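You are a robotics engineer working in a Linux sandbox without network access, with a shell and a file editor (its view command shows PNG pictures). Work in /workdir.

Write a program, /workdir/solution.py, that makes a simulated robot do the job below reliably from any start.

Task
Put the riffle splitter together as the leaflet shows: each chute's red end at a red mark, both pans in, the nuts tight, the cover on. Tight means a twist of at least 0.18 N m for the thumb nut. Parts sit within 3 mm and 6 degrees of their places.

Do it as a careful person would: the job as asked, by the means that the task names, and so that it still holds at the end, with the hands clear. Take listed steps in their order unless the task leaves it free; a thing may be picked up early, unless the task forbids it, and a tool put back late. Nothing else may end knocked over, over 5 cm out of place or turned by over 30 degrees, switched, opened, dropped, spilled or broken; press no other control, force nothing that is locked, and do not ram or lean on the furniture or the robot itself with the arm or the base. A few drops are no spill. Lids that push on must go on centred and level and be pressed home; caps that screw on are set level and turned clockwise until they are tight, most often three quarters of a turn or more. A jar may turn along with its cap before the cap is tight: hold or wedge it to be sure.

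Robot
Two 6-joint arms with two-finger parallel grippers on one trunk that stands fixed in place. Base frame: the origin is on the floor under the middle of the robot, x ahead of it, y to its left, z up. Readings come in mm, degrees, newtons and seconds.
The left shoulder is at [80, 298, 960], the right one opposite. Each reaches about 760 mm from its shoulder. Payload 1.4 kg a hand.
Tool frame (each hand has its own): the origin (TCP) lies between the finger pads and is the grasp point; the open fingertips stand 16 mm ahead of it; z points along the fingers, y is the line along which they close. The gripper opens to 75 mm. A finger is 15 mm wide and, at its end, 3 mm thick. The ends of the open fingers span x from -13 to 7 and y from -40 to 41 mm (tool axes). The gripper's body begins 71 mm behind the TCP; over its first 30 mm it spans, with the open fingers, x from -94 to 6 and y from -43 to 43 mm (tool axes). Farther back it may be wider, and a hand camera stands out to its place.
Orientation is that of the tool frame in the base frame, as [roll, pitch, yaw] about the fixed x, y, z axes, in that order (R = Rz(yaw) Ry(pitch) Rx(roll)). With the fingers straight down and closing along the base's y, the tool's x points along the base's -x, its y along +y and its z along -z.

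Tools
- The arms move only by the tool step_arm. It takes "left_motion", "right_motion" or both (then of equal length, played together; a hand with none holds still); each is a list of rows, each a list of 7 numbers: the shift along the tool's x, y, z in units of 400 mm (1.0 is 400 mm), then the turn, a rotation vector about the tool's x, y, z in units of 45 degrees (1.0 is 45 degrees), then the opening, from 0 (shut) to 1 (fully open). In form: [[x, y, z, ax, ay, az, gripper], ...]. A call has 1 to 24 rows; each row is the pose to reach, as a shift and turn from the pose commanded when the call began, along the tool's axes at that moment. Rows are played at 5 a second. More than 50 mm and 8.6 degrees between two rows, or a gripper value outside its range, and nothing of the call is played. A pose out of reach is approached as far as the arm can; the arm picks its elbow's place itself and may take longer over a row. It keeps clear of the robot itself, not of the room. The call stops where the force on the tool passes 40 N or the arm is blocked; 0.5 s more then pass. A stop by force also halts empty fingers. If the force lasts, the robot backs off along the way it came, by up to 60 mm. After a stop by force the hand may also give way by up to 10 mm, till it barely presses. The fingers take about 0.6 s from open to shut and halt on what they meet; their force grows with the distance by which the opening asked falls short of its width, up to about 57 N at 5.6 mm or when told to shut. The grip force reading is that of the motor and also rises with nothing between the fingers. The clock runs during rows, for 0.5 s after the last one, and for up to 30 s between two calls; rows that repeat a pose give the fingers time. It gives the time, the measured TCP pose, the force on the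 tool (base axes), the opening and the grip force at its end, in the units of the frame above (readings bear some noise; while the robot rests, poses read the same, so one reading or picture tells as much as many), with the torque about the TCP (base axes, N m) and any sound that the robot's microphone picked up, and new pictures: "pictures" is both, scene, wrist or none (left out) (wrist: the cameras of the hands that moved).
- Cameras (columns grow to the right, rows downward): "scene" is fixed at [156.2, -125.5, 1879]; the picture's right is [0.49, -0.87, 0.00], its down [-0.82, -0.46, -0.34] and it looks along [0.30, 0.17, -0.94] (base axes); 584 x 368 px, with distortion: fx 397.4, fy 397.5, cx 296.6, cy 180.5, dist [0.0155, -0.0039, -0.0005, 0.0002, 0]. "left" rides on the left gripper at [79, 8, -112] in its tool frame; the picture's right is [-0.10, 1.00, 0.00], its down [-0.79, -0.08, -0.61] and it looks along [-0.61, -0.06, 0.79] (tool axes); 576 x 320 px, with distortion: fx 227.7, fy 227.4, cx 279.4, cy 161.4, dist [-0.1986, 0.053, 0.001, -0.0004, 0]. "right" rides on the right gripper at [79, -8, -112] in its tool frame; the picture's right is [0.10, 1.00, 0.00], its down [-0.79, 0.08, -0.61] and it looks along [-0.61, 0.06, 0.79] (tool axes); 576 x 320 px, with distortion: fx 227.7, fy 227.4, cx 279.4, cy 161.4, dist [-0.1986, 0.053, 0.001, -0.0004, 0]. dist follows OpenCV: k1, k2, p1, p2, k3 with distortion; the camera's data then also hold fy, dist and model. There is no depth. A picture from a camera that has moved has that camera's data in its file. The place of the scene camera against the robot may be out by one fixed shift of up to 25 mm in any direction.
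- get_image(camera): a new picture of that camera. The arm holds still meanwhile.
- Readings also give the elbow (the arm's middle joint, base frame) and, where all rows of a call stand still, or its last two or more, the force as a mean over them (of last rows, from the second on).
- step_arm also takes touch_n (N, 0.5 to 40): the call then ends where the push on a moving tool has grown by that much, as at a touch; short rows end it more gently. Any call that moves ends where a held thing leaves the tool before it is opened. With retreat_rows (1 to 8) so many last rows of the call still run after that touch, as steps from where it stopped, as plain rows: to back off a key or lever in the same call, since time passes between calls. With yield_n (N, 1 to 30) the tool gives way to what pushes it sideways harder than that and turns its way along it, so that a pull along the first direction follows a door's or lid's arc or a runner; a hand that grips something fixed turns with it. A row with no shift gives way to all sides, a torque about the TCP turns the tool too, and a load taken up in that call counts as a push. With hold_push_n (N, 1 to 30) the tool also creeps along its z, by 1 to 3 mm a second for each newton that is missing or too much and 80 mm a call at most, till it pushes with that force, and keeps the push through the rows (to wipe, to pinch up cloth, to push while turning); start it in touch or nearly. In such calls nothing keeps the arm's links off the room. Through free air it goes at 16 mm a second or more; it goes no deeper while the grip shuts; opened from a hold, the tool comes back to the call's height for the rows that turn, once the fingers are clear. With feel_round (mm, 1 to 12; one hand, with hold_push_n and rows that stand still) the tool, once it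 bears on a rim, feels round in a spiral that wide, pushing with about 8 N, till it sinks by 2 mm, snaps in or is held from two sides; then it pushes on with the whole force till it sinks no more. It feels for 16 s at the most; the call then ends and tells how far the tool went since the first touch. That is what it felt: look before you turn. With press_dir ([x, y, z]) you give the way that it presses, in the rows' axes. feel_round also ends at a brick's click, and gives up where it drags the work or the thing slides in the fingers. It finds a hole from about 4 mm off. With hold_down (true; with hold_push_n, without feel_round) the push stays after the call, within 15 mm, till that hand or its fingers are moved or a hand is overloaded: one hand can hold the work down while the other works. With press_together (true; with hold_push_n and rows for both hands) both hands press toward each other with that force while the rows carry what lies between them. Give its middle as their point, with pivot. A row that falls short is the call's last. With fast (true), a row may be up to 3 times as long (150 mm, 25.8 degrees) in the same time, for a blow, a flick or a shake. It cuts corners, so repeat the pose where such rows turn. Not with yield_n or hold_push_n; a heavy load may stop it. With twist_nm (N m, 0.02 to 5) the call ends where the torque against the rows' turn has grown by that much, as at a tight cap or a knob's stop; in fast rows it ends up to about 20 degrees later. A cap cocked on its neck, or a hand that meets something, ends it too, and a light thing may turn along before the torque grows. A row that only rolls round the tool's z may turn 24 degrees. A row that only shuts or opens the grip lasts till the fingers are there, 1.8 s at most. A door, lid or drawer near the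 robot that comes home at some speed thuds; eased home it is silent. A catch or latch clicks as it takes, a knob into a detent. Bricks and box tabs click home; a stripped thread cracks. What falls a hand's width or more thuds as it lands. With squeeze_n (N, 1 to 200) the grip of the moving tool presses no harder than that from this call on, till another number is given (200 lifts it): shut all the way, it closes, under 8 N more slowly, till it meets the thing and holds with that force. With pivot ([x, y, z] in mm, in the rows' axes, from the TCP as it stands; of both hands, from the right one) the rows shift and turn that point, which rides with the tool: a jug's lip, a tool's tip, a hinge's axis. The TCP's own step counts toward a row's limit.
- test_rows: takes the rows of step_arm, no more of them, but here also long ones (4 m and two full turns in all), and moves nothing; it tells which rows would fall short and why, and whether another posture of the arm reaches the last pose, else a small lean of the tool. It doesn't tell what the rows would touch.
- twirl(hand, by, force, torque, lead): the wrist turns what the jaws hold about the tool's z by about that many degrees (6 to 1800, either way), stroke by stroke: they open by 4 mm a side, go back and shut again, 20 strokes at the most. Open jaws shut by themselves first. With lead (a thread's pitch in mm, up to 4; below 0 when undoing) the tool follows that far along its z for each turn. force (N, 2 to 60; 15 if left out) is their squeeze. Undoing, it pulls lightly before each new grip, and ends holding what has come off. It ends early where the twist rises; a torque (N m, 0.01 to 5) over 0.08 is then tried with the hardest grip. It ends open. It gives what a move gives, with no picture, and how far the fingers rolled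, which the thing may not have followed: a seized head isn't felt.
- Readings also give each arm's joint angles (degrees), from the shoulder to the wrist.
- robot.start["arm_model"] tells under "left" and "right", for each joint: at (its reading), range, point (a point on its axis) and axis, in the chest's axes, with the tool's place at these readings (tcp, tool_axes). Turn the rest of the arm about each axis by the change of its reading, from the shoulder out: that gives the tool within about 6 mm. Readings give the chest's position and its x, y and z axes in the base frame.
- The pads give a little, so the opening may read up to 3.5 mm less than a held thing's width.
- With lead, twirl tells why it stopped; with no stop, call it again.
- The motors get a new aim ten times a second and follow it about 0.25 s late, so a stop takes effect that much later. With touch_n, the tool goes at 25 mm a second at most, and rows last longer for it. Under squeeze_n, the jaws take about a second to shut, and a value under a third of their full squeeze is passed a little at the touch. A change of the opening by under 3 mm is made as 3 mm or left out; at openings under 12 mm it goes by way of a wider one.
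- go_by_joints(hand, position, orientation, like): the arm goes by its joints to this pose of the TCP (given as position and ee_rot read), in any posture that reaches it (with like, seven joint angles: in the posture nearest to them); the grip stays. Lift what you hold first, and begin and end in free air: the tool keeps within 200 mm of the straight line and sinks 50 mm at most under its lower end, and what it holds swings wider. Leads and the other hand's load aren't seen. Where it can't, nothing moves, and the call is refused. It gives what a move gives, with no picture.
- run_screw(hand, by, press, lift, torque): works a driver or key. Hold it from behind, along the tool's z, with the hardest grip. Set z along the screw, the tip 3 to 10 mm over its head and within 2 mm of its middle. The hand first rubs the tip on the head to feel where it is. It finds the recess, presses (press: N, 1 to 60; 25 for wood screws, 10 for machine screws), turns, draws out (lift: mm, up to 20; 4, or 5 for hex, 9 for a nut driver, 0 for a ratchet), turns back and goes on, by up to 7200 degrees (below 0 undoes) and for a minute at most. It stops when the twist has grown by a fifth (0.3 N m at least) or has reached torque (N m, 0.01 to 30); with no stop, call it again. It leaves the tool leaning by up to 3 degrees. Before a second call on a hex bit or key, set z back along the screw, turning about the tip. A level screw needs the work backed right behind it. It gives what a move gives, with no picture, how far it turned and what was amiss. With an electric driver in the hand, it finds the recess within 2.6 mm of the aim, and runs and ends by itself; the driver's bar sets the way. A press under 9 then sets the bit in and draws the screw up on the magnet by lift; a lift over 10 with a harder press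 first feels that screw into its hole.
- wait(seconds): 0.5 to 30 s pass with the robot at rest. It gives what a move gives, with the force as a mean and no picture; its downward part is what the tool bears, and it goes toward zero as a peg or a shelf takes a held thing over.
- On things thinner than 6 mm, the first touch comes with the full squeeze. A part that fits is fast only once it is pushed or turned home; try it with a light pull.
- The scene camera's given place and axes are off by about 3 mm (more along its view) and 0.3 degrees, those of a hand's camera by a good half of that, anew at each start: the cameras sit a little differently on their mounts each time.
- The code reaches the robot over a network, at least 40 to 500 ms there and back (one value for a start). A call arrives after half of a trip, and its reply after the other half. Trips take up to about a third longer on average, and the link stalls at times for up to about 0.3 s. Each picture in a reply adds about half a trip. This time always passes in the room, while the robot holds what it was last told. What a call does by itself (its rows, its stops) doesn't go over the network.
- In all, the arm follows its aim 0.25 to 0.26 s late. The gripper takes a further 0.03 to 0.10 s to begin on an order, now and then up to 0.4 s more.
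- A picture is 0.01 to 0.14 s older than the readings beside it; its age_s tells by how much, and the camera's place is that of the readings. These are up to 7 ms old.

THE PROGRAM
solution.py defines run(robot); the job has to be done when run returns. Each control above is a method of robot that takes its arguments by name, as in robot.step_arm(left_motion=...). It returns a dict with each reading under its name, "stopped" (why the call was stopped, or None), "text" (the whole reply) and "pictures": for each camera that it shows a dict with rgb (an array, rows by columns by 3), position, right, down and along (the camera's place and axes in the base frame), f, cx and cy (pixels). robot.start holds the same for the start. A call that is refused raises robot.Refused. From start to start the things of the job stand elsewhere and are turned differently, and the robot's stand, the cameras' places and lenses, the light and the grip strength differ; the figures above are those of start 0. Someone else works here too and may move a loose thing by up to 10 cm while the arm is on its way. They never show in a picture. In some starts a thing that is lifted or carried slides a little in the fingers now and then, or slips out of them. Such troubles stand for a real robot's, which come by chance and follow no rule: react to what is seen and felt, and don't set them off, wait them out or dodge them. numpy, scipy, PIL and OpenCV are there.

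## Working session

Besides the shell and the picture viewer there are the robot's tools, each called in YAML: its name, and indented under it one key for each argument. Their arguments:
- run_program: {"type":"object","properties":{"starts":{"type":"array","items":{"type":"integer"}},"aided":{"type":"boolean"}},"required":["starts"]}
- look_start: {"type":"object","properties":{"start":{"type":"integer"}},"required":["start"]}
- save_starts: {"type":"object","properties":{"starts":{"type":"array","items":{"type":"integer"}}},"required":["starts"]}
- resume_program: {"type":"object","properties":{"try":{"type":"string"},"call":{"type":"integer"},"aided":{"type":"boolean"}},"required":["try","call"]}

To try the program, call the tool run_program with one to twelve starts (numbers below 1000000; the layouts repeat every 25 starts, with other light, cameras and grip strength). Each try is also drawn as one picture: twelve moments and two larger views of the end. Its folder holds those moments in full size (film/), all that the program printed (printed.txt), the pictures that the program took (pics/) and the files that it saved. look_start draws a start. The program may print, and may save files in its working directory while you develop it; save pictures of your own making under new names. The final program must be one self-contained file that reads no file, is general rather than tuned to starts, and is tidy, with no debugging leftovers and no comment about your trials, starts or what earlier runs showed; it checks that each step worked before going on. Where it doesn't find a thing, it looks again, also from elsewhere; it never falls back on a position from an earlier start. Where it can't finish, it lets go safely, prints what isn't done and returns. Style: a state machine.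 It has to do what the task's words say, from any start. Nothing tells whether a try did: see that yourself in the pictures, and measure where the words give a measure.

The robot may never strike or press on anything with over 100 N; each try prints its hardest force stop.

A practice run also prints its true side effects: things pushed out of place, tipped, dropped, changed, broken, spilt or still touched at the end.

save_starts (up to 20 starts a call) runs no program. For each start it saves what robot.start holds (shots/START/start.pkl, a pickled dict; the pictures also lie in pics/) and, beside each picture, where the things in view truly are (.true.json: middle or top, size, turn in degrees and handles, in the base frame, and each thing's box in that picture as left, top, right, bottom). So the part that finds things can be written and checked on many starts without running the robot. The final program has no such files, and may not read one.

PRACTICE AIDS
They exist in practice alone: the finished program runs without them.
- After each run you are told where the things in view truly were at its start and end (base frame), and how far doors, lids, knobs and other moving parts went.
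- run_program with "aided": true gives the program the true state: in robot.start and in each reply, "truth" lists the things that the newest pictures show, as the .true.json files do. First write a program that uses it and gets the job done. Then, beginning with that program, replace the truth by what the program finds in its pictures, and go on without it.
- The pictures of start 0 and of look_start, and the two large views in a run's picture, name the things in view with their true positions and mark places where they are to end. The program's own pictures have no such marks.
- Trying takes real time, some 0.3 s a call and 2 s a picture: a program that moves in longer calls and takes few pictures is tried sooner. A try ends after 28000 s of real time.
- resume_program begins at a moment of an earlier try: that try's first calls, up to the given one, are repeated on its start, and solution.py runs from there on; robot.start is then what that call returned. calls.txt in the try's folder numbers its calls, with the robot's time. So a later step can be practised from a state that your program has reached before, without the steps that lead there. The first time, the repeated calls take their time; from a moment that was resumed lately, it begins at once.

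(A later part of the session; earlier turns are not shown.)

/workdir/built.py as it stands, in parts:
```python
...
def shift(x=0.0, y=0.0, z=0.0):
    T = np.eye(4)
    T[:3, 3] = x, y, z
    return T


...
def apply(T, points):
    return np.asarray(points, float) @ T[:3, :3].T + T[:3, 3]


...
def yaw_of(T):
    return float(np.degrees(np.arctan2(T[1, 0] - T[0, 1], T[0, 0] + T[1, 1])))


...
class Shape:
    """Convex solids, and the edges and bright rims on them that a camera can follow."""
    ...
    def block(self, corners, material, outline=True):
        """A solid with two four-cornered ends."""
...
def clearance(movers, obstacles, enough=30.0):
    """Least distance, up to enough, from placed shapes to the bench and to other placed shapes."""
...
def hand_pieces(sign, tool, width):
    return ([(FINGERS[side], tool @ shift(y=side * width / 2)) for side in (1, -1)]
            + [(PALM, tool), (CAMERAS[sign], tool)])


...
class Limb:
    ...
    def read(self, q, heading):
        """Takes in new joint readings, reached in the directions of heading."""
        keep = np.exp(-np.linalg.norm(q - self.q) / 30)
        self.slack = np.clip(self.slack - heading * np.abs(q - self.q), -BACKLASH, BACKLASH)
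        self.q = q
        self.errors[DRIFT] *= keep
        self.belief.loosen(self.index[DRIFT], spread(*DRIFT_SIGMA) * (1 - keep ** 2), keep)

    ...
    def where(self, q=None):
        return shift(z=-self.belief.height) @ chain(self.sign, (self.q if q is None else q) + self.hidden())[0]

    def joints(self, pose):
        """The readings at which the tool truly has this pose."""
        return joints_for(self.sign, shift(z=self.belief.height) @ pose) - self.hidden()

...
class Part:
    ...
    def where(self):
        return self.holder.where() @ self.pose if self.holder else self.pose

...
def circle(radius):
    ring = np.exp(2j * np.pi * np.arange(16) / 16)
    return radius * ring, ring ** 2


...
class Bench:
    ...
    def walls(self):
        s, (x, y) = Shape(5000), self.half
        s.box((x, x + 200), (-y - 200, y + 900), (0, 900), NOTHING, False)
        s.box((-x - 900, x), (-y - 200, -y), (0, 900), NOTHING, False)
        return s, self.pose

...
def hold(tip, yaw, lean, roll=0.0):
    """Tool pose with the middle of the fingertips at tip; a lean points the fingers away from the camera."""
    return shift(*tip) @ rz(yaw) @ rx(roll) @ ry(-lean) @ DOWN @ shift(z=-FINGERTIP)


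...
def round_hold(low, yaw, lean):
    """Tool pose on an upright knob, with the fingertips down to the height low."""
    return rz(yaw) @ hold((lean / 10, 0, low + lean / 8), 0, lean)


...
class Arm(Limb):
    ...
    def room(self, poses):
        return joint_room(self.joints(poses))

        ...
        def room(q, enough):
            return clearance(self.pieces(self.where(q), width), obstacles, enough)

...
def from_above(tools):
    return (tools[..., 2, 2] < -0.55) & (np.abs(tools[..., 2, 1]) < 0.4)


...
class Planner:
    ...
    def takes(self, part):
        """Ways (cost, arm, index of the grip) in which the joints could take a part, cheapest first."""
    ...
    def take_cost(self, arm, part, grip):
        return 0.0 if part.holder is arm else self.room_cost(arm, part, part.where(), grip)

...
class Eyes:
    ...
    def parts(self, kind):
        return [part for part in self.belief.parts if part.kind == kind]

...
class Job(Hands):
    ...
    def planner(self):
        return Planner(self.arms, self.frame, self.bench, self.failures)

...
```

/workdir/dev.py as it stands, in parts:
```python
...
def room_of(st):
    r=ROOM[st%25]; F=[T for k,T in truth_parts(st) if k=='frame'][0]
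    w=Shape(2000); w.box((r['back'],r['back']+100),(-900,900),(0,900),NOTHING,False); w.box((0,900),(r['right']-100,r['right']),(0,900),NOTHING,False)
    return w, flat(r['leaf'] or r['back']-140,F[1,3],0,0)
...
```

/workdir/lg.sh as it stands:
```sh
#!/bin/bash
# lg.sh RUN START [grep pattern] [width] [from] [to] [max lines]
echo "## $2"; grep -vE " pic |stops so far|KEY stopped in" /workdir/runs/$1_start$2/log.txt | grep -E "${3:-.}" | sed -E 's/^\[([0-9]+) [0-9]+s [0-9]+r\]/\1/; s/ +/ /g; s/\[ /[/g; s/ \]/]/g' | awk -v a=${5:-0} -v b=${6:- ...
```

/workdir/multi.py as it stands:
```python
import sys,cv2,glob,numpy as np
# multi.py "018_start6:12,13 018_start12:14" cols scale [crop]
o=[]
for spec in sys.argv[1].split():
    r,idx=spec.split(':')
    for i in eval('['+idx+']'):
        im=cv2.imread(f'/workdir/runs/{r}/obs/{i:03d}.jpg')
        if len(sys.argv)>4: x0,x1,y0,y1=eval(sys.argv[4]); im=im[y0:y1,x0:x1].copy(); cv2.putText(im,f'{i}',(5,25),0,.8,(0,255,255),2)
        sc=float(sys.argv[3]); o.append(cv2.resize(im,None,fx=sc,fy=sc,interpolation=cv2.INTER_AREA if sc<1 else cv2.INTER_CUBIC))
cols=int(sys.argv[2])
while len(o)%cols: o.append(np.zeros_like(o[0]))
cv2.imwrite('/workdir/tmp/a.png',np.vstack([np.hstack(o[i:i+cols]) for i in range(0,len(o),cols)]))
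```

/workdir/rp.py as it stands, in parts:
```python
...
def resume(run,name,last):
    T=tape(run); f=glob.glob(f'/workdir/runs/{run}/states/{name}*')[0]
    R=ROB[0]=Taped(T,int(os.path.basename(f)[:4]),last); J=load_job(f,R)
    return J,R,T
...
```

```bash
cd /workdir && cat src/h_arm.py src/d_kin.py
```

```text
# ---------------------------------------------------------------- moving an arm
# Each joint trails its command by a sag, and by a play against the way it last moved; commands lead by as much.
# Both have a fixed part (degrees) and one that grows with the lever of the hand's weight (degrees per metre).

SAG = np.array([[0, .18, -.35, 0, .03, -.03], [0, .84, -.87, 1.07, 1.4, 0]])
PLAY = np.array([[.28, .17, .39, .58, .59, .61], [0, 2.87, 1.43, 3.32, 7.88, 0]])
ROUGH = np.array([.1, .22, .32, .28, .13, .14])             # degrees by which the lag varies from move to move
STIFFNESS = np.radians([80, 80, 80, 10, 10, 10])            # N m per degree
HAND_MIDDLE = (-30, 0, -110)
WEIGHT = dict(chute=.75, pan=2.05, hopper=3.2, cover=1.7, nut=.1)       # N
RUB_PRESS, RUB_ROWS = 1.8, 22                               # N, and rows between two checks
JOINT_SETS = [np.array(chosen, bool) for chosen in product((0, 1), repeat=6)][1:]
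DETOURS = ((30, 0, 0), (55, 0, 0), (100, 0, 0), (45, 25, 0), (70, 45, 0), (130, 70, 0), (20, 70, 0), (190, 130, 0),
           (25, 0, 70), (25, 0, -70), (40, 30, 120), (40, 30, -120))                  # up, back, to the left
FULL_WIDTH = 75.0


class Trouble(Exception):
    """A step did not work out; the scene has to be looked at again."""


class Stopped(Trouble):
    """The robot ended a move early."""


def read_pose(reply, side):
    T = shift(*reply[side + '_position'])
    T[:3, :3] = Rotation.from_euler('xyz', reply[side + '_ee_rot'], degrees=True).as_matrix()
    return T


def camera_pose(picture):
    T = shift(*picture['position'])
    T[:3, :3] = Rotation.from_matrix(np.array([picture['right'], picture['down'], picture['along']]).T).as_matrix()
    return T


def blend(A, B, share):
    return nudge(A, gap(A, B) * share)


def eased(count):
    """Shares of a way that starts briskly and ends slowly."""
    t = np.arange(1, count + 1) / count
    return t * (1 + t - t * t) if count > 2 else t


class Arm(Limb):
    def __init__(self, robot, belief, side):
        self.robot, self.side = robot, side
        mount = inv(read_pose(robot.start, side)) @ camera_pose(robot.start['pictures'][side])
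        super().__init__(belief, 1 if side == 'left' else -1, mount)
        self.heading, self.trim, self.chance = np.zeros(6), np.zeros(6), np.random.default_rng(0)
        self.take(robot.start)
        self.command, self.opening = self.q.copy(), self.width
        self.parked, self.fixed, self.strained, self.grip = False, False, False, None

    # -- talking to the robot

    def take(self, reply):
        q = joints_for(self.sign, read_pose(reply, self.side))
        listed = np.array(reply[self.side + '_joint angles'], float)[[0, 1, 3, 4, 5, 6]]
        self.read(q if np.abs(q - listed).max() < 1 else listed, self.heading)
        self.width, self.reply = reply[self.side + '_width'], reply
        self.picture = (reply.get('pictures') or {}).get(self.side)

    def view(self):
        picture = self.picture or self.robot.get_image(camera=self.side)['pictures'][self.side]
        self.picture = None
        return View(picture, self.mount(), self.width)

    def send(self, rows, look=False, **options):
        """Plays rows, each a joint command and an opening; long ones are split."""
        rows = [(np.clip(command, LIMITS[:, 0] + 1, LIMITS[:, 1] - 1), opening) for command, opening in rows]
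        while rows:
            back, motion, last = inv(chain(self.sign, self.command)[0]), [], self.command
            while rows and len(motion) < 24:
                command, opening = rows[0]
                step = gap(chain(self.sign, last)[0], chain(self.sign, command)[0])
                count = int(max(np.linalg.norm(step[:3]) / 44, np.linalg.norm(step[3:]) / 7.6)) + 1
                last, rows = last + (command - last) / count, rows[count == 1:]
                T = back @ chain(self.sign, last)[0]
                motion.append(np.r_[T[:3, 3] / 400, rotvec(T) / 45, min(opening / FULL_WIDTH, 1)].tolist())
            if look and not rows:
                options['pictures'] = 'wrist'
            reply = self.robot.step_arm(**{self.side + '_motion': motion}, **options)
            self.command, self.opening = last, opening
            for arm in self.belief.limbs:
                arm.take(reply)
            if reply['stopped']:
                self.command, self.trim = self.q.copy(), np.zeros(6)
                raise Stopped('the %s arm stopped: %s' % (self.side, reply['stopped']))
            if any('out of reach' in key for key in reply):            # the robot has given up its aim and just holds the arm
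                self.command = self.q + self.sag(self.q)
                if np.abs(last - self.q).max() > 9:
                    raise Stopped('the %s arm falls short' % self.side)

    def levers(self, q, point):
        """The lever in metres about each joint of a weight at this point of the tool."""
        tool, axes, points = chain(self.sign, q)
        return np.sum(axes * np.cross(apply(tool, point) - points, EZ), 1) / 1000

    def sag(self, q):
        return SAG[0] + SAG[1] * self.levers(q, HAND_MIDDLE)

    def lag(self, q, heading):
        load, own = self.load(), self.levers(q, HAND_MIDDLE)
        bend = WEIGHT[load.kind] * self.levers(q, apply(load.pose, load.shape.middle)) / STIFFNESS if load else 0
        return self.trim + bend + SAG[0] + SAG[1] * own + heading * (PLAY[0] + PLAY[1] * np.abs(own) + 0.1 * np.abs(bend))

    def finger_rows(self, opening):
        """Rows that work the fingers alone; before they let go, the arm stops pressing and bearing."""
        if self.opening < 1 and self.width > 0.9 and opening > 0:
            return [(self.q + self.sag(self.q), width) for width in (0, 0, opening)]
        return [(self.command, opening)]

    def fingers(self, opening, **options):
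        self.send(self.finger_rows(opening), **options)

    def follow(self, path, opening=None, fingers=None, free=True, press=0.0, **options):
        """Leads the joints through the readings of path, and by press beyond; free says that nothing is touched at its end.

        The fingers go to opening on the way, or to fingers before it.
        """
        lead = [] if fingers is None else self.finger_rows(fingers)
        opening = next(value for value in (fingers, opening, self.opening) if value is not None)
        before, slack = self.q, self.q + self.lag(self.q, 0.8 * self.heading) if self.strained else self.command
        at, command, commands, first = before, slack, [], np.zeros(6)
        for q in path:
            moving = np.abs(q - at) > 0.03
            self.heading = np.where(moving, np.sign(q - at), self.heading)
            first = np.where((first == 0) & moving, self.heading, first) if len(commands) < 3 else first
            command, at = np.where(moving, q + self.lag(q, self.heading), command), np.where(moving, q, at)
            commands.append(command)
        taut = before + self.lag(before, 0.8 * first)
        taut, self.strained = np.where(first * (taut - slack) > 0, taut, slack), not free
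        self.send(lead + [(command + press, opening) for command in [taut] + commands + commands[-1:]], **options)
        self.learn(self.q - before, free)

    def learn(self, moved, free):
        """Takes what a free move fell short as lag, and after a long move partly as an error in the command itself."""
        keep = np.exp(-np.linalg.norm(moved) / 25)
        self.trim = self.trim * keep
        if free:
            miss = self.command - self.q - self.lag(self.q, self.heading)
            miss *= (moved * self.heading > 0.03) | (miss * self.heading > 0)
            error = (1 - keep) * (0.06 * miss + 0.6 * (miss - miss.clip(-1, 1)))
            if np.abs(miss).max() > 1.2: note('  lagged', miss.round(1), round(keep, 1))  # DEV
            self.command = self.command - error
            self.trim += 0.35 * (miss - error).clip(-0.8, 0.8)

    # -- what the hand may meet

    def load(self):
        return next((part for part in self.belief.parts if part.holder is self), None)

    def gripping(self):
        """Whether the shut fingers are as far apart as the grip is wide."""
        return max(0.9, self.grip.width - 4.5) < self.width < self.grip.width + 2.5

    def pieces(self, pose, width):
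        load = self.load()
        return hand_pieces(self.sign, pose, width) + ([(load.shape, pose @ load.pose)] if load else [])

    def obstacles(self, *without):
        others = [piece for arm in self.belief.limbs if arm is not self for piece in arm.pieces(arm.where(), arm.width)]
        parts = [(part.shape, part.where()) for part in self.belief.parts if part not in without and not isinstance(part.holder, Limb)]
        return others + parts + self.belief.walls + self.belief.unknown

    def room(self, poses):
        return joint_room(self.joints(poses))

    # -- long ways

    def leg(self, a, b, pace):
        """Readings from a to b, about pace mm apart."""
        way = gap(self.where(a), self.where(b))
        count = int(max(np.linalg.norm(way[:3]), 5 * np.linalg.norm(way[3:]), 4 * np.abs(b - a).max()) / pace) + 1
        return [a + (b - a) * share for share in eased(count)]

    def waypoints(self, goal):
        """Readings to choose a way from, and for each the end (0 or 1) that it is a short step from."""
        nodes, ends = [self.q, goal], [-1, -1]
        for end in (0, 1):
            pose = self.where(nodes[end])
            home = unit([*(np.array([60, 300 * self.sign]) - pose[:2, 3]), 0])
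            for up, back, aside in DETOURS:
                nodes.append(self.joints(shift(*(home * back + up * EZ + aside * EY)) @ pose))
                ends.append(end)
        for share, rise in self.chance.uniform((0, 20), (1, 200), (70, 2)):
            between = self.where(self.q + (goal - self.q) * share)
            nodes.append(self.joints(nudge(between, self.chance.normal((-rise / 2, 0, rise, 0, 0, 0), (50, 40, 0, 5, 10, 12)))))
            ends.append(-1)
        keep = [i for i, q in enumerate(nodes) if i < 2 or joint_room(q) > 1.5]
        return np.array([nodes[i] for i in keep]), np.array(ends)[keep]

    def route(self, goal, width):
        """Readings along the shortest way to goal that keeps clear of everything."""
        obstacles, width = self.obstacles(), max(width, self.width)

        def room(q, enough):
            return clearance(self.pieces(self.where(q), width), obstacles, enough)

        def clear(a, b, margin):
            steps = self.leg(a, b, 16)[:-1]
            return all(room(q, margin) >= margin for q in steps[2::4] + steps[::4] + steps[1::2])

        for wanted in (22, 14, 14, 8, 8):
            nodes, ends = self.waypoints(goal)
            rooms = np.array([room(q, wanted) for q in nodes])
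            margins = np.full((len(nodes), len(nodes)), float(wanted))
            for end in (0, 1):
                margins[end, ends == end] = margins[ends == end, end] = min(rooms[end], 14) - 3
            if np.abs(goal - self.q).max() < 8:
                margins[0, 1] = min(*rooms[:2], 14) - 3
            costs = np.linalg.norm((nodes[:, None] - nodes) * (7, 6, 5, 4, 3, 3), axis=2) + 40
            costs[np.minimum.outer(rooms, rooms) < margins] = 0
            known = set()
            for _ in range(120):
                onward = dijkstra(costs.T, indices=1, return_predecessors=True)[1]
                if onward[0] < 0:
                    break
                legs = [(0, onward[0])]
                while legs[-1][1] != 1:
                    legs.append((legs[-1][1], onward[legs[-1][1]]))
                for i, j in set(legs) - known:
                    if not clear(nodes[i], nodes[j], margins[i, j]):
                        costs[i, j] = 0
                        break
                    known.add((i, j))
                else:
                    return [q for i, j in legs for q in self.leg(nodes[i], nodes[j], 36)]
        raise Trouble('no free way for the %s arm' % self.side)

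    def viewpoint(self, point, yaw, lean, distance):
        """The free pose that points the fingers at point most nearly in this way."""
        obstacles = self.obstacles()
        options = product(range(-90, 91, 15), range(0, 56, 8), (1, 1.3, 1.7, 2.2))
        for y, l, k in sorted(options, key=lambda o: abs(o[0] - yaw) / 30 + abs(o[1] - lean) / 15 + 2 * o[2]):
            pose = hold(point, y, l) @ shift(z=-k * distance)
            if self.room(pose) > 4 and clearance(self.pieces(pose, self.width), obstacles, 28) >= 28:
                return pose
        raise Trouble('no place for the %s camera' % self.side)

    def travel(self, pose, opening=None, look=False):
        if self.room(pose) < 0:
            raise Trouble("out of the %s arm's reach" % self.side)
        path = self.route(self.joints(pose), opening or 0)
        self.parked = False
        self.follow(path, opening, look=look)

    def park(self):
        if not self.parked:
            self.travel(hold((250, 420 * self.sign, 250), 0, 0))
            self.parked = True

    # -- short ways

    def glide(self, goal, pace=6, **options):
        """Goes straight to goal, about pace mm a row, or as far as the arm reaches."""
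        here = self.where()
        way = gap(here, goal)
        count = int(max(np.linalg.norm(way[:3]), np.linalg.norm(way[3:]) * 4) / pace) + 1
        path = list(takewhile(lambda q: joint_room(q) > 0, (self.joints(blend(here, goal, s)) for s in eased(count))))
        self.follow(path or [self.q], **options)

    def rise(self, height, **options):
        """Goes straight up, drawing back only as far as the reach demands."""
        here = self.where()
        home = unit([*(np.array([60, 300 * self.sign]) - here[:2, 3]), 0])
        goals = [shift(*(home * back + height * EZ)) @ here for back in (0, 3, 6, 10, 15, 25)]
        self.glide(next((goal for goal in goals if self.room(goal) > 1), goals[0]), 8, **options)


class Guide:
    """Steers a pose that rides on the tool, or on the part in it, to goals that are given on another part."""

    def __init__(self, arm, carrier, point, base, tolerance):
        self.arm, self.carrier, self.point, self.base, self.tolerance = arm, carrier, point, base, np.array(tolerance)

    def where(self):
        return inv(self.base.where()) @ self.carrier.where() @ self.point

    def tool(self, goal):
        return self.base.where() @ goal @ inv(self.carrier.where() @ self.point) @ self.arm.where()

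    def miss(self, goal):
        """The way to goal, along the goal's axes."""
        return gap(inv(goal) @ self.where(), SAME)

    def outlook(self, goal, q):
        """The miss that is left at the readings q, and how it shrinks with each joint, both in tolerances."""
        arm, local = self.arm, inv(self.base.where() @ goal)
        pose = local @ arm.where(q) @ inv(arm.where()) @ self.carrier.where() @ self.point
        _, axes, points = chain(arm.sign, q + arm.hidden())
        rates = twists(axes @ local[:3, :3].T, apply(local, points - arm.belief.height * EZ) - pose[:3, 3])
        return gap(pose, SAME) / self.tolerance, rates / self.tolerance[:, None]

    def steer(self, goal, **options):
        """One short step to goal, made with those joints that promise to end nearest to it."""
        def solve(miss, rates, chosen):
            rates = rates * chosen
            return np.linalg.solve(rates.T @ rates + 0.005 * np.eye(6), rates.T @ miss)

        def cost(miss, step):
            return miss @ miss + np.sum((rates * ROUGH * np.where(step * arm.heading > 0, 0.3, 0.7) * (step != 0)) ** 2)

        arm = self.arm
        wanted, rates = self.outlook(goal, arm.q)
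        steps = sorted((solve(wanted, rates, chosen) for chosen in JOINT_SETS), key=lambda step: cost(wanted - rates @ step, step))
        steps = [step + solve(*self.outlook(goal, arm.q + step), step != 0) for step in steps[:6]] + steps
        steps = list(islice((step for step in steps if joint_room(arm.q + step) > 0), 6)) or [np.zeros(6)]
        best = min(steps, key=lambda step: cost(self.outlook(goal, arm.q + step)[0], step))
        arm.follow(arm.leg(arm.q, arm.q + best, 2.5), **options)

    def height(self):
        return self.where()[2, 3]

    def settle(self, goal, slack, tries=5):
        """Steers until each part of the miss is within slack."""
        for _ in range(tries):
            if np.all(np.abs(self.miss(goal)) < slack):
                break
            self.steer(goal)

    def trace(self, goals, **options):
        """Passes through goals, one a row."""
        path = [self.arm.joints(self.tool(goal)) for goal in goals]
        self.arm.follow([q for q in path if joint_room(q) > 0] or [self.arm.q], **options)

    def slide(self, goals, **options):
        """Passes through goals in small steps, in touch with something."""
        legs = [(a, b, int(np.linalg.norm(gap(a, b) * (1, 1, 1, 2.5, 1, 2.5)) / 3) + 2) for a, b in zip([self.where(), *goals], goals)]
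        self.trace([blend(a, b, share) for a, b, count in legs for share in np.linspace(0, 1, count)[1:]], free=False, **options)

    def rub(self, at, sweep, depth, calls=2):
        """Presses lightly and sweeps over at(slow, fast), as far either way as sweep says, until it is below depth."""
        point = (inv(self.arm.where()) @ self.carrier.where() @ self.point)[:3, 3]
        press = -RUB_PRESS * self.arm.levers(self.arm.q, point) / STIFFNESS
        for angles in np.linspace(0, 2 * np.pi, calls * RUB_ROWS).reshape(calls, -1):
            if self.height() < depth:
                break
            slow, fast = np.arcsin(np.sin(angles)) * 2 / np.pi, np.sin((3 * calls + 0.5) * angles)
            before = self.miss(at(0, 0))  # DEV
            self.trace([at(*offsets) for offsets in np.c_[slow, fast] * sweep], free=False, press=press)
            note('    rub', sweep, round(fast[-1], 1), before[:3].round(1), self.miss(at(0, 0))[:3].round(1))  # DEV
# ---------------------------------------------------------------- kinematics

LIMITS = np.array([[-148, 173], [-88, 118], [27, 175], [-88, 88], [2, 178], [-118, 118]], float)
UPPER_ARM, FOREARM, FOREARM_RISE, WRIST_DROP = 264.0, 245.0, 60.0, 74.0
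WRIST_TO_TCP = np.array([44.0, 0, 166.3])
DOWN = np.diag([-1.0, 1, -1, 1])      # fingers down, camera toward the robot


def chain(sign, q):
    """Tool pose in the base frame, and each joint's axis and a point on it; sign is 1 left and -1 right."""
    angles = np.radians([-sign * q[0], q[1], q[2] - 90, q[3] - 90, sign * (q[4] - 90), sign * q[5]])
    links = ((60, 300 * sign, 960), (20, 0, 0), (0, 0, UPPER_ARM), (FOREARM, 0, FOREARM_RISE), (0, 0, -WRIST_DROP), (0, 0, 0))
    T, axes, points = np.eye(4), np.zeros((6, 3)), np.zeros((6, 3))
    for j, (axis, way) in enumerate(zip((2, 1, 1, 1, 0, 2), (-sign, 1, 1, 1, sign, sign))):
        T[:3, 3] += T[:3, :3] @ links[j]
        axes[j], points[j] = way * T[:3, axis], T[:3, 3]
        u, v, c, s = (axis + 1) % 3, (axis + 2) % 3, np.cos(angles[j]), np.sin(angles[j])
        T[:3, u], T[:3, v] = c * T[:3, u] + s * T[:3, v], c * T[:3, v] - s * T[:3, u]
    return T @ DOWN @ shift(*WRIST_TO_TCP), axes, points


def joints_for(sign, T):
    """Joint angles for a tool pose in the base frame, or for a stack of them; NaN beyond the arm's length."""
    x, y, z = np.moveaxis(T[..., :3, 3] - T[..., :3, :3] @ WRIST_TO_TCP - [60, 300 * sign, 960], -1, 0)
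    heading = np.arctan2(y, x)
    c, s, R = np.cos(heading)[..., None], np.sin(heading)[..., None], (T @ DOWN)[..., :3, :3]
    ahead, left = c * R[..., 0, :] + s * R[..., 1, :], c * R[..., 1, :] - s * R[..., 0, :]
    pitch, roll = np.arctan2(ahead[..., 2], R[..., 2, 2]), np.arctan2(left[..., 0], left[..., 1])
    side = np.arcsin(np.clip(-left[..., 2], -1, 1))
    out, up = np.hypot(x, y) - 20 + WRIST_DROP * np.sin(pitch), z + WRIST_DROP * np.cos(pitch)
    fore = np.hypot(FOREARM, FOREARM_RISE)
    cosine = (out ** 2 + up ** 2 - UPPER_ARM ** 2 - fore ** 2) / (2 * UPPER_ARM * fore)
    bend = np.arccos(np.where(np.abs(cosine) > 1, np.nan, cosine))
    shoulder = np.arctan2(out, up) - np.arctan2(fore * np.sin(bend), UPPER_ARM + fore * cosine)
    elbow = bend + np.arctan2(FOREARM_RISE, FOREARM)
    return np.degrees(np.stack([-sign * heading, shoulder, elbow, pitch + np.pi - shoulder - elbow,
                                np.pi / 2 + sign * side, sign * roll], -1))


def joint_room(q):
    """Degrees left to the nearest joint limit; those to a straight elbow count a third."""
    return np.nan_to_num(np.minimum((q - LIMITS[:, 0]) / (1, 1, 3, 1, 1, 1), LIMITS[:, 1] - q).min(-1), nan=-99)


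def twists(axes, points):
    """Columns (shift of the origin, turn) per degree about each axis."""
    return np.vstack([np.cross(points, axes).T * np.radians(1), axes.T])


def body_twists(T):
    """Twists of the shifts along, and turns about, a pose's own axes."""
    return np.hstack([np.vstack([T[:3, :3], np.zeros((3, 3))]), twists(T[:3, :3].T, np.tile(T[:3, 3], (3, 1)))])
```

```bash
cd /workdir && ls runs/026_start510/states | tail -4; cat > t69.py <<'EOF'
exec(open('/workdir/rp.py').read())
def note(*a): pass
J,R,T=resume('026_start510','0441_CHOOSE',0)
P=J.planner()
for p in J.belief.parts:
    if not p.seat: print(p.kind,p.where()[:3,3].round(),round(yaw_of(p.where())))
c=[p for p in J.parts('nut') if not p.seat][0]; G=GRIPS['nut']
print([a.errors[:6].round(1) for a in J.arms], J.belief.height)
tk=P.takes(c); print(len(tk))
for cost,a,i in tk[:12]:
    t=c.where()@G[i].pose; pcs=hand_pieces(a.sign,t,G[i].opening); obs=[(o.shape,o.where()) for o in J.belief.parts if o is not c]
    print(round(cost,1),a.side,i,round(a.room(t),1),round(P.take_cost(a,c,G[i]),1),[round(clearance([pc],J.belief.walls,30),1) for pc in pcs],[round(clearance([pc],obs,30),1) for pc in pcs])
a=J.arms[1]; tools=c.where()@np.array([g.pose for g in G]); r=a.room(tools); r2=a.room(shift(z=HOVER)@tools)
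for i in np.argsort(-r)[:6]: print(i,r[i].round(1),r2[i].round(1),a.joints(tools[i]).round(),tools[i][2,:3].round(2))
EOF
python t69.py; grep -E " pic " runs/026_start510/log.txt | head -14 | tail -8 | cut -c1-40
```

```text
0336_CHOOSE.pkl
0336_TIGHTEN.pkl
0441_CHOOSE.pkl
0441_SEARCH.pkl
frame [491. -72.   0.] 6
cover [ 550. -400.   -0.] -5
nut [ 728. -317.   -0.] 0
[array([-0.3,  0.4, -0.1,  1.2,  2.1,  1.1]), array([ 0.5,  0.1,  0. , -0.7, -0.1,  2.3])] 738.3491997042889
271
1.0 right 168 8.8 inf [np.float64(-10.3), np.float64(5.3), np.float64(-13.3), np.float64(5.6)] [np.float64(5.3), np.float64(5.3), 30, np.float64(-3.2)]
1.1 right 191 7.8 inf [np.float64(-19.2), np.float64(5.3), np.float64(-21.6), np.float64(5.6)] [np.float64(5.3), np.float64(5.3), 30, np.float64(2.2)]
1.2 right 169 7.3 inf [np.float64(-11.0), np.float64(5.3), np.float64(-15.3), np.float64(5.6)] [np.float64(5.3), np.float64(5.3), 30, np.float64(-3.2)]
1.5 right 799 8.8 inf [np.float64(-5.8), np.float64(5.3), np.float64(-13.3), np.float64(5.6)] [np.float64(5.3), np.float64(5.3), 30, np.float64(-3.2)]
1.5 right 784 8.7 inf [np.float64(-9.9), np.float64(5.3), np.float64(-16.9), np.float64(5.6)] [np.float64(5.3), np.float64(5.3), 30, np.float64(-3.2)]
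1.5 right 814 8.5 inf [np.float64(-5.8), np.float64(5.3), np.float64(-13.8), np.float64(5.6)] [np.float64(5.3), np.float64(5.3), 30, np.float64(-3.2)]
1.5 right 769 8.2 inf [np.float64(-14.2), np.float64(5.3), np.float64(-20.8), np.float64(5.6)] [np.float64(5.3), np.float64(5.3), 30, np.float64(-0.4)]
1.6 right 829 7.8 inf [np.float64(-5.6), np.float64(5.3), np.float64(-14.1), np.float64(5.6)] [np.float64(5.3), np.float64(5.3), 30, np.float64(-3.2)]
1.6 right 144 5.4 inf [np.float64(-10.3), np.float64(5.1), np.float64(-13.3), np.float64(16.2)] [np.float64(5.1), np.float64(5.1), 30, np.float64(5.6)]
1.7 right 754 7.2 inf [np.float64(-18.9), np.float64(5.3), np.float64(-23.2), np.float64(5.6)] [np.float64(5.3), np.float64(5.3), 30, np.float64(5.6)]
1.8 right 844 6.6 inf [np.float64(-5.0), np.float64(5.3), np.float64(-13.8), np.float64(5.6)] [np.float64(5.3), np.float64(5.3), 30, np.float64(-3.2)]
1.9 right 664 6.4 inf [np.float64(-5.8), np.float64(5.1), np.float64(-13.3), np.float64(13.5)] [np.float64(5.1), np.float64(5.1), 30, np.float64(3.7)]
839 10.6 10.7 [ -2.  70.  59.   0.  84. -25.] [-0.74 -0.24 -0.62]
744 10.6 10.6 [-2. 70. 59.  1. 99. 23.] [-0.74  0.24 -0.62]
759 10.6 10.6 [-3. 70. 59.  0. 93. 18.] [-0.74  0.24 -0.62]
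854 10.5 10.5 [ -3.  70.  58.   1.  78. -30.] [-0.74 -0.24 -0.62]
824 10.4 10.4 [ -0.  70.  58.   0.  90. -21.] [-0.74 -0.24 -0.62]
760 10.2 10.2 [-2. 71. 58.  1. 94. 19.] [-0.74  0.24 -0.62]
[11 37s 42r] pic 7 look_at fr:238/0.80
[12 43s 56r] pic 8 look_at fr:26/0.96 co
[13 46s 62r] pic 9 look_at fr:68/0.97 ho
[15 54s 73r] pic 10 look_at fr:249/0.91 
[16 60s 88r] pic 11 look_at fr:23/0.91 c
[17 64s 99r] pic 12 look_at fr:52/0.94 c
[18 73s 132r] pic 13 confirm fr:4/1.00 c
[20 80s 140r] pic 14 take ch:12/0.67 ch:
```

```bash
cd /workdir && cat >> t69.py <<'EOF'
print('bench',J.bench.pose[:3,3].round(),yaw_of(J.bench.pose),J.bench.half,'leaflet',J.belief.walls[1][1][:3,3],yaw_of(J.belief.walls[1][1]))
print(ROOM[10]); print(room_of(10)[1].round(2))
im=np.zeros((*CELLS,3),np.uint8); b=J.bench; im[b.seen>0]=(90,90,90); im[b.bare>0]=(40,80,160); im[b.bare>.4*b.seen]=(60,140,255)
def P2(p): c=((p[...,:2]-CORNER)/CELL); return c[...,::-1].round().astype(np.int32)
L=J.belief.walls[1][1]; cv2.polylines(im,[P2(apply(L,np.array([(0,-210,0),(110,-210,0),(110,210,0),(0,210,0.)])))],True,(0,255,0))
x,y=b.half; cv2.polylines(im,[P2(apply(b.pose,np.array([(x,y,0),(x,-y,0),(-x,-y,0),(-x,y,0.)])))],True,(255,255,255))
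cv2.circle(im,tuple(int(v) for v in P2(c.pose[:3,3])),6,(255,0,255))
im=cv2.resize(im[::-1,::-1],None,fx=1.3,fy=1.3)
o=[cv2.resize(cv2.imread(f'/workdir/runs/026_start510/obs/{i:03d}.jpg'),(552,307)) for i in (7,8)]
o=np.hstack(o); im=im[:,:o.shape[1]]; cv2.imwrite('/workdir/tmp/a.png',np.vstack([im,o]))
EOF
python t69.py | tail -7
```

```text
760 10.2 10.2 [-2. 71. 58.  1. 94. 19.] [-0.74  0.24 -0.62]
bench [564. -96.   0.] 0.39109140634536743 [243.25 529.33] leaflet [658.56 -75.67  -0.05] 0.39109140634536743
{'front': np.float64(312.0), 'back': np.float64(796.0), 'right': np.float64(-632.0), 'leaf': np.float64(652.0)}
[[  1.   0.   0. 652.]
 [  0.   1.   0. -77.]
 [  0.   0.   1.   0.]
 [  0.   0.   0.   1.]]
```

View /workdir/tmp/a.png

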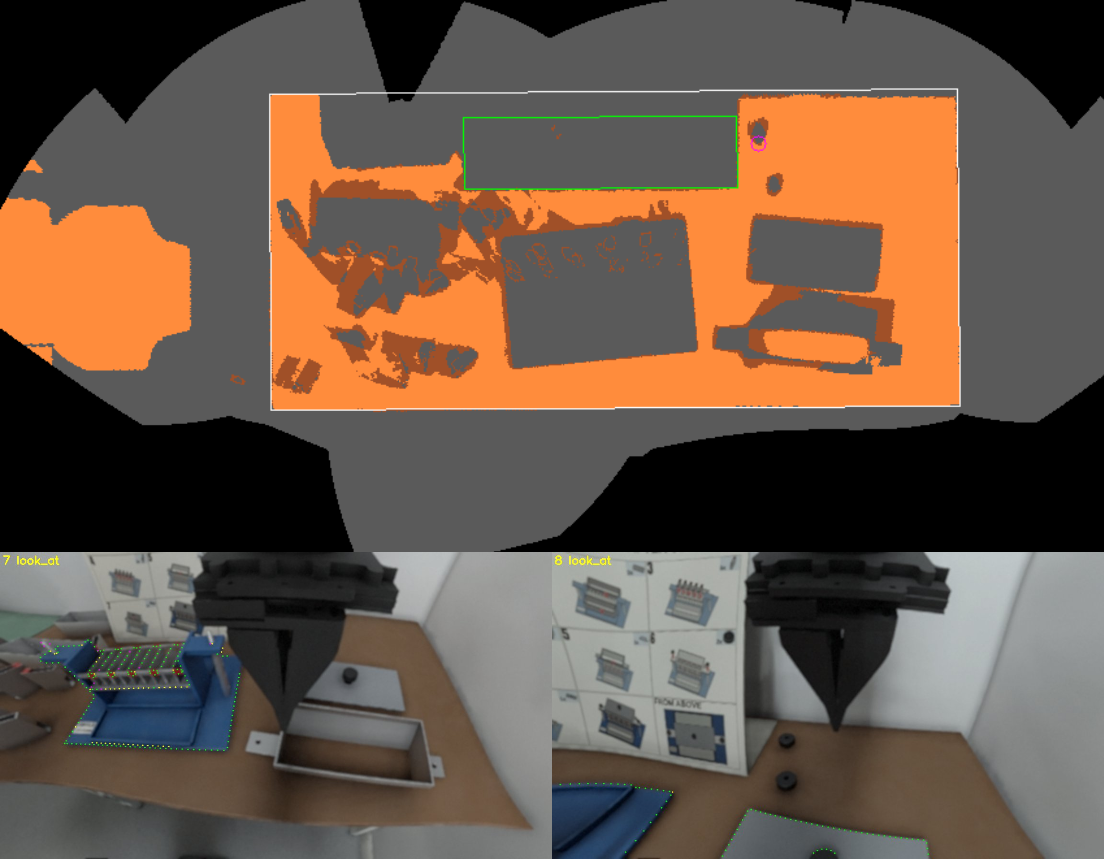

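```bash
cd /workdir && cat > t70.py <<'EOF'
exec(open('/workdir/rp.py').read())
def note(*a): pass
J,R,T=resume('026_start510','0441_CHOOSE',0)
c=[p for p in J.parts('nut') if not p.seat][0]; a=J.arms[1]
def thin():
    s=Shape(60); s.block([(x,y,z) for z,near in ((0,0),(280,101)) for x,y in ((near,-210),(near+12,-210),(near+12,210),(near,210))],STEEL,False)
    s.box((0,140),(-210,210),(-1,2),STEEL,False); return s
L=J.belief.walls[1][1]; obs=[(o.shape,o.where()) for o in J.belief.parts if o is not c]
def best(G,names,shape):
    tools=c.where()@np.array([g.pose for g in G]); r=np.minimum(a.room(tools),a.room(shift(z=HOVER)@tools)+1)*from_above(tools); out=[]
    for i in np.flatnonzero(r>2):
        w=[J.belief.walls[0],(shape,L)]+obs; m=[]
        for z in (0,HOVER):
            pcs=hand_pieces(a.sign,shift(z=z)@tools[i],G[i].opening); m+=[clearance(pcs[:2],w,12),clearance(pcs[2:],w,12)]
        out.append((round(min(m[0]-1.5,m[1]-4,m[2]-1.5,m[3]-4),1),names[i],round(r[i],1),np.round(m,1)))
    for o in sorted(out,key=lambda o:-o[0])[:4]: print('  ',*o)
def mk(leans,yaws,rolls,asides):
    N=list(product(leans,yaws,rolls,asides))
    return [Grip(hold((lean / 10, 0, 4 + lean / 8 + abs(roll) / 14), yaw, lean, roll) @ shift(y=aside), 26, 35 + 2 * abs(aside),0, False, aside) for lean,yaw,roll,aside in N],N
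for nm,sh in (('wedge',SHAPES['leaflet']),('thin',thin())):
    print(nm); best(*mk((30,38,43,47,50),range(-24,25,6),(-14,-7,0,7,14),(-7,0,7)),sh)
    print(nm,'more'); best(*mk((38,43,47,50),range(-36,37,6),(-22,-18,-14,14,18,22),(-7,0,7)),sh)
EOF
python t70.py
```

```text
wedge
   -3.5 (47, 6, 7, -7) 4.5 [1.4 0.5 4.8 5.7]
   -3.5 (47, 12, 7, -7) 2.1 [1.4 0.5 6.8 5.3]
   -3.8 (43, -6, 14, -7) 2.8 [-2.3  0.2  1.   5.2]
   -3.9 (47, 0, 7, -7) 6.0 [-0.2  0.1  0.4  2.5]
wedge more
   -2.4 (43, -6, 22, 0) 3.1 [-0.9  2.5  7.4  8.6]
   -2.9 (43, -6, 18, 0) 3.0 [0.1 1.1 4.1 4.9]
   -3.8 (43, -6, 14, -7) 2.8 [-2.3  0.2  1.   5.2]
   -4.4 (47, 6, 18, 7) 3.3 [-1.8 -0.4 -1.8  7.1]
thin
   -3.5 (47, 6, 7, -7) 4.5 [1.4 0.5 4.8 5.7]
   -3.5 (47, 12, 7, -7) 2.1 [1.4 0.5 6.8 6.6]
   -3.6 (47, 12, 7, 0) 3.0 [3.1 1.4 6.8 0.4]
   -3.8 (43, -6, 14, -7) 2.8 [-2.3  0.2  1.   5.2]
thin more
   -2.4 (43, -6, 22, 0) 3.1 [-0.9  2.5  7.4  8.6]
   -2.9 (43, -6, 18, 0) 3.0 [0.1 1.1 4.1 4.9]
   -3.8 (43, -6, 14, -7) 2.8 [-2.3  0.2  1.   5.2]
   -4.4 (47, 6, 18, 7) 3.3 [-0.9 -0.4  0.4  7.1]
```

```bash
cd /workdir && python - <<'EOF'
import cv2,numpy as np,glob
a=cv2.imread('runs/026_start510/obs/008.jpg'); print(a.shape)
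a=a[150:520,250:650]
s=cv2.imread('shots/10/pics/000_scene.png') if glob.glob('shots/10/pics/000_scene.png') else cv2.imread(sorted(glob.glob('shots/10/pics/*scene*png'))[0])
s=cv2.resize(s[0:185,230:430],(800,740),interpolation=cv2.INTER_CUBIC)
cv2.imwrite('tmp/a.png',np.hstack([cv2.resize(a,(800,740)),s]))
EOF
```

```text
(640, 1152, 3)
```

View /workdir/tmp/a.png

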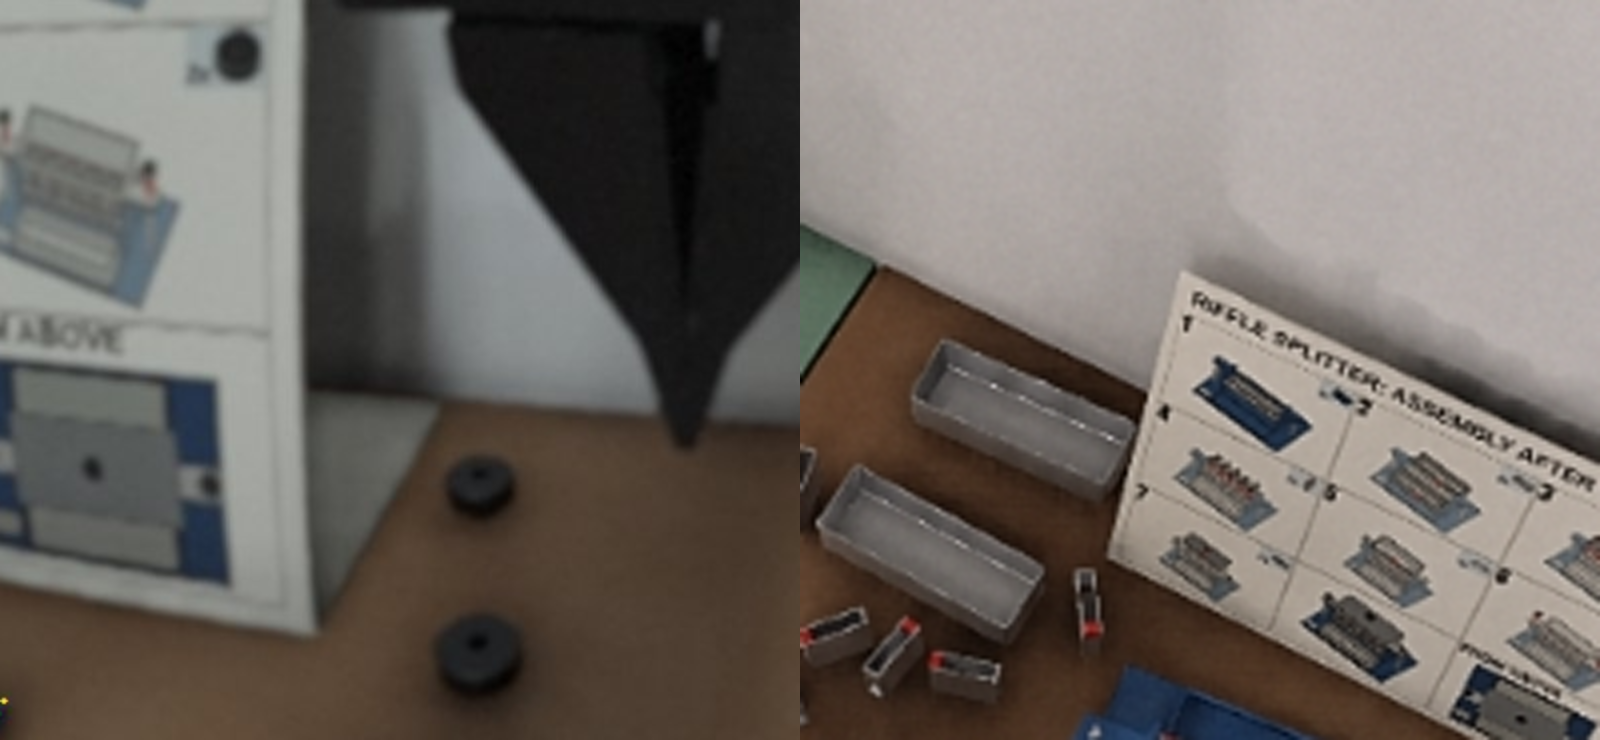

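```bash
cd /workdir && cat > t71.py <<'EOF'
src=open('/workdir/t70.py').read(); exec(src[:src.index('def mk')])
def mk(leans,yaws,rolls,asides,spare=9):
    N=list(product(leans,yaws,rolls,asides)); G=[]
    for lean,yaw,roll,aside in N:
        w=26+spare+2*abs(aside); T=hold((lean / 10, 0, 4 + lean / 8), yaw, lean, roll) @ shift(y=aside)
        low=clearance(hand_pieces(1,shift(z=50)@T,w)[:2],[],100)-50
        G.append(Grip(shift(z=max(0,3-low))@T,26,w,0,False,aside))
    return G,[(*n,round(g.pose[2,3]+16*g.pose[2,2],1)) for n,g in zip(N,G)]
for nm,sh in (('wedge',SHAPES['leaflet']),('thin',thin())):
    print(nm); best(*mk((43,47,50,53),range(-6,25,6),(0,4,7,11,14,18),(0,-7,-14,-20)),sh)
EOF
python t71.py; grep -hE "MOVE nut" runs/02[1-6]*/log.txt | sed -E 's/^\[[^]]*\]//; s/ +/ /g' | awk '{print $3,$4,$(NF-4),$(NF-2)}' | sort -k3 -n -r | head -14
```

```text
wedge
   1.5 (43, -6, 18, -14, np.float64(17.9)) 2.9 [ 3.   9.6  5.1 12. ]
   1.5 (43, -6, 18, -20, np.float64(19.7)) 2.8 [ 3.  10.4  5.3 12. ]
   1.3 (47, 0, 18, -20, np.float64(20.0)) 4.6 [ 3.   5.3  8.4 12. ]
   0.6 (47, 0, 14, -20, np.float64(17.4)) 5.1 [ 3.   4.6  5.7 12. ]
thin
   1.5 (43, -6, 18, -14, np.float64(17.9)) 2.9 [ 3.   9.6  5.1 12. ]
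   1.5 (43, -6, 18, -20, np.float64(19.7)) 2.8 [ 3.  10.4  5.3 12. ]
   1.3 (47, 0, 18, -20, np.float64(20.0)) 4.6 [ 3.   5.3  8.4 12. ]
   0.6 (47, 0, 14, -20, np.float64(17.4)) 5.1 [ 3.   4.6  5.7 12. ]
[ 728. 23.4 39
[ 728. 21.4 39
[ 728. 19.0 39
[ 730. 14.3 47
[ 690. 10.5 45
[ 700. 9.7 43
[ 690. 8.0 43
[ 718. 7.9 46
[ 717. 7.9 46
[ 736. 5.3 46
[ 734. 5.2 46
[ 637. 5.0 46
[ 688. 4.9 46
[ 719. 4.6 46
```

```bash
cd /workdir && cat > t71.py <<'EOF'
src=open('/workdir/t70.py').read(); exec(src[:src.index('def mk')].replace("[:4]","[:7]").replace("m[0]-1.5,m[1]-4,m[2]-1.5,m[3]-4","m[0]+.5,m[1],m[2],m[3]"))
def mk(leans,yaws,rolls,asides,spare=9):
    G=[];N=[]
    for lean,yaw,roll,aside in product(leans,yaws,rolls,asides):
        w=26+spare+2*abs(aside); T=hold((lean / 10, 0, 4 + lean / 8), yaw, lean, roll) @ shift(y=aside)
        low=clearance(hand_pieces(1,shift(z=50)@T,w)[:2],[],100)-50
        T=shift(z=max(0,1.6-low))@T; tip=apply(T,(0,-aside,16))[2]
        if tip<13.5: G.append(Grip(T,26,w,0,False,aside)); N.append((lean,yaw,roll,aside,round(float(tip),1)))
    return G,N
for nm,sh in (('wedge',SHAPES['leaflet']),('thin',thin())):
    print(nm); best(*mk((43,45,47,50,53),range(-6,25,3),(0,2,4,7,9,11,14),(0,-4,-7,-10,-14,-20)),sh)
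print([ (l,round(clearance(hand_pieces(1,shift(z=50)@round_hold(4,0,l),35)[:2],[],100)-50,1)) for l in (0,30,45,50)])
EOF
python t71.py; grep -hE -A7 "MOVE nut .728" runs/02[1-6]*/log.txt | grep -vE " pic |lagged" | cut -c1-150 | head -24
```

```text
wedge
   2.1 (45, -3, 14, -4, 13.0) 4.4 [1.6 2.2 2.9 5. ]
   2.1 (45, 0, 11, -7, 12.7) 3.5 [1.6 4.  3.7 6.1]
   2.1 (45, 0, 14, -4, 13.0) 3.3 [1.6 3.6 5.  6.8]
   2.1 (45, 3, 7, -7, 10.4) 3.0 [1.6 2.7 2.7 4.1]
   2.1 (45, 3, 7, -10, 11.1) 2.8 [1.6 4.6 2.7 6. ]
   2.1 (45, 3, 7, -14, 12.1) 2.5 [1.6 5.6 2.7 9.9]
   2.1 (45, 3, 9, -7, 11.5) 2.6 [1.6 4.7 4.2 5.7]
thin
   2.1 (45, -3, 14, -4, 13.0) 4.4 [1.6 2.2 2.9 5. ]
   2.1 (45, 0, 11, -7, 12.7) 3.5 [1.6 4.  3.7 6.1]
   2.1 (45, 0, 14, -4, 13.0) 3.3 [1.6 3.6 5.  6.8]
   2.1 (45, 3, 7, -7, 10.4) 3.0 [1.6 2.7 2.7 4.1]
   2.1 (45, 3, 7, -10, 11.1) 2.8 [1.6 4.6 2.7 6. ]
   2.1 (45, 3, 7, -14, 12.1) 2.5 [1.6 5.6 2.7 9.9]
   2.1 (45, 3, 9, -7, 11.5) 2.6 [1.6 4.7 4.2 5.7]
[(0, np.float64(4.0)), (30, np.float64(4.5)), (45, np.float64(5.0)), (50, np.float64(5.3))]
```

```bash
cd /workdir && grep -E " pic " runs/026_start504/log.txt | awk '{print $1,$5,$6,$7,$8,$9,$10}' | tail -14 | tr '\n' ';'; grep -E " pic " runs/026_start522/log.txt | awk '{print $1,$5,$6}' | sed -n 16,34p | tr '\n' ';'; ./lg.sh 026 504 "." 150 78 86 40; python multi.py "026_start504:37,38,39,40 026_start522:19,20,28,29" 4 0.42
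```

```text
[72 36 push_pan fr:42/0.67 co:33/0.70 nu:4/0.75 pa:21/1.00;[73 37 push_pan fr:49/0.59 co:27/0.67 pa:13/1.00 nu:12/0.42;[74 38 push_pan fr:44/0.59 co:26/0.65 nu:5/0.40 pa:11/1.00;[75 39 push_pan fr:46/0.57 co:27/0.52 pa:7/1.00 nu:7/0.57;[76 40 push_pan fr:44/0.59 co:26/0.69 nu:5/0.80 pa:9/1.00;[78 41 do_check fr:66/0.42 co:31/0.87 nu:17/0.88 pa:15/0.60;[79 42 do_check fr:231/0.65 ch:33/0.88 nu:16/0.81 ch:28/0.75;[80 43 do_check fr:254/0.65 co:53/0.79 nu:6/1.00 pa:34/0.97;[81 44 do_check fr:255/0.51 co:53/0.72 nu:6/1.00 pa:34/0.74;[82 45 do_check fr:252/0.71 co:43/0.86 ch:10/0.20 nu:15/0.73;[83 46 do_check fr:255/0.67 co:56/0.88 nu:6/1.00 pa:32/0.88;[84 47 look_at fr:275/0.61 co:46/0.93 ch:37/0.73 nu:9/0.78;[85 48 look_at fr:276/0.61 co:41/0.93 ch:37/0.78 nu:9/1.00;[86 49 look_at fr:258/0.74 ch:34/0.85 nu:16/0.75 ch:28/0.86;[25 16 look_at_load;[27 17 look_at_load;[28 18 look_at_load;[29 19 look_at_load;[31 20 do_check;[32 21 push_pan;[35 22 push_pan;[36 23 push_pan;[37 24 push_pan;[38 25 push_pan;[39 26 push_pan;[40 27 push_pan;[42 28 do_check;[43 29 do_check;[44 30 do_check;[45 31 confirm;[47 32 take;[50 33 look_at_load;[52 34 look_at_load;## 504
78 == CHECK
80 seat far pan [-1.3 1.5 -0.7 -0.1 -0.1 -0.5] 4 1.0 -0.6
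80 TROUBLE the pan is not in its seat
80 == RECOVER
80 == CHOOSE
80 == SEARCH
80 missing []
80 == CHOOSE
80 == CHECK
83 LOST pan [625.31 -27.91 6.45]
83 TROUBLE the pan is not in its seat
83 == RECOVER
83 == SEARCH
84 try pan [620. -53. 0.] 0 0.0 0.72 [1.06] 0
84 try pan [623. -8. 0.] 0 0.0 0.72 [1.14] 0
84 try pan [623. -34. 0.] 2 0.0 0.72 [1.14] 0
84 try pan [633. -57. 0.] 0 0.0 0.72 [1.05] 0
84 try pan [636. -8. 0.] 0 0.0 0.72 [1.14] 0
84 try pan [617. -83. 0.] 9 0.44 0.72 [0.85] 0
84 try pan [630. -86. 0.] 3 0.0 0.72 [0.89] 0
84 try pan [646. -86. 0.] 27 0.52 0.72 [1.02] 0
84 try pan [620. -57. 42.] 2 0.0 0.72 [1.06] 180
84 try pan [620. -57. 42.] 2 0.0 0.72 [1.06] 180
84 try pan [623. -8. 42.] 2 0.0 0.72 [1.14] 180
84 try pan [623. -8. 42.] 2 0.0 0.72 [1.14] 180
84 try pan [623. -31. 42.] 3 0.0 0.72 [1.14] 180
84 try pan [623. -31. 42.] 3 0.0 0.72 [1.14] 180
84 try pan [640. -68. 30.] 3 0.0 0.72 [1.07] 90
84 try pan [598. -64. 30.] 0 0.0 0.72 [1.07] 90
84 try pan [636. -57. 42.] 1 0.0 0.72 [1.07] 180
84 try pan [636. -57. 42.] 1 0.0 0.72 [1.07] 180
84 try pan [640. -46. 30.] 2 0.0 0.72 [1.08] 90
84 try pan [598. -40. 30.] 0 0.0 0.72 [1.08] 90
84 try pan [627. -29. 7.] 2 0.0 0.5 [1.14] 0
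84 try pan [627. -29. 7.] 2 0.0 0.5 [1.14] 0
84 try pan [625. -28. 6.] 2 0.0 0.5 [1.14] 1
85 try pan [619. -57. 0.] 19 0.68 0.72 [1.06] 0
85 try pan [623. -8. 0.] 8 0.88 0.72 [1.14] 0
85 try pan [623. -28. 0.] 5 1.0 0.72 [1.14] 0
85 try pan [632. -57. 0.] 0 0.0 0.72 [1.06] 0
```

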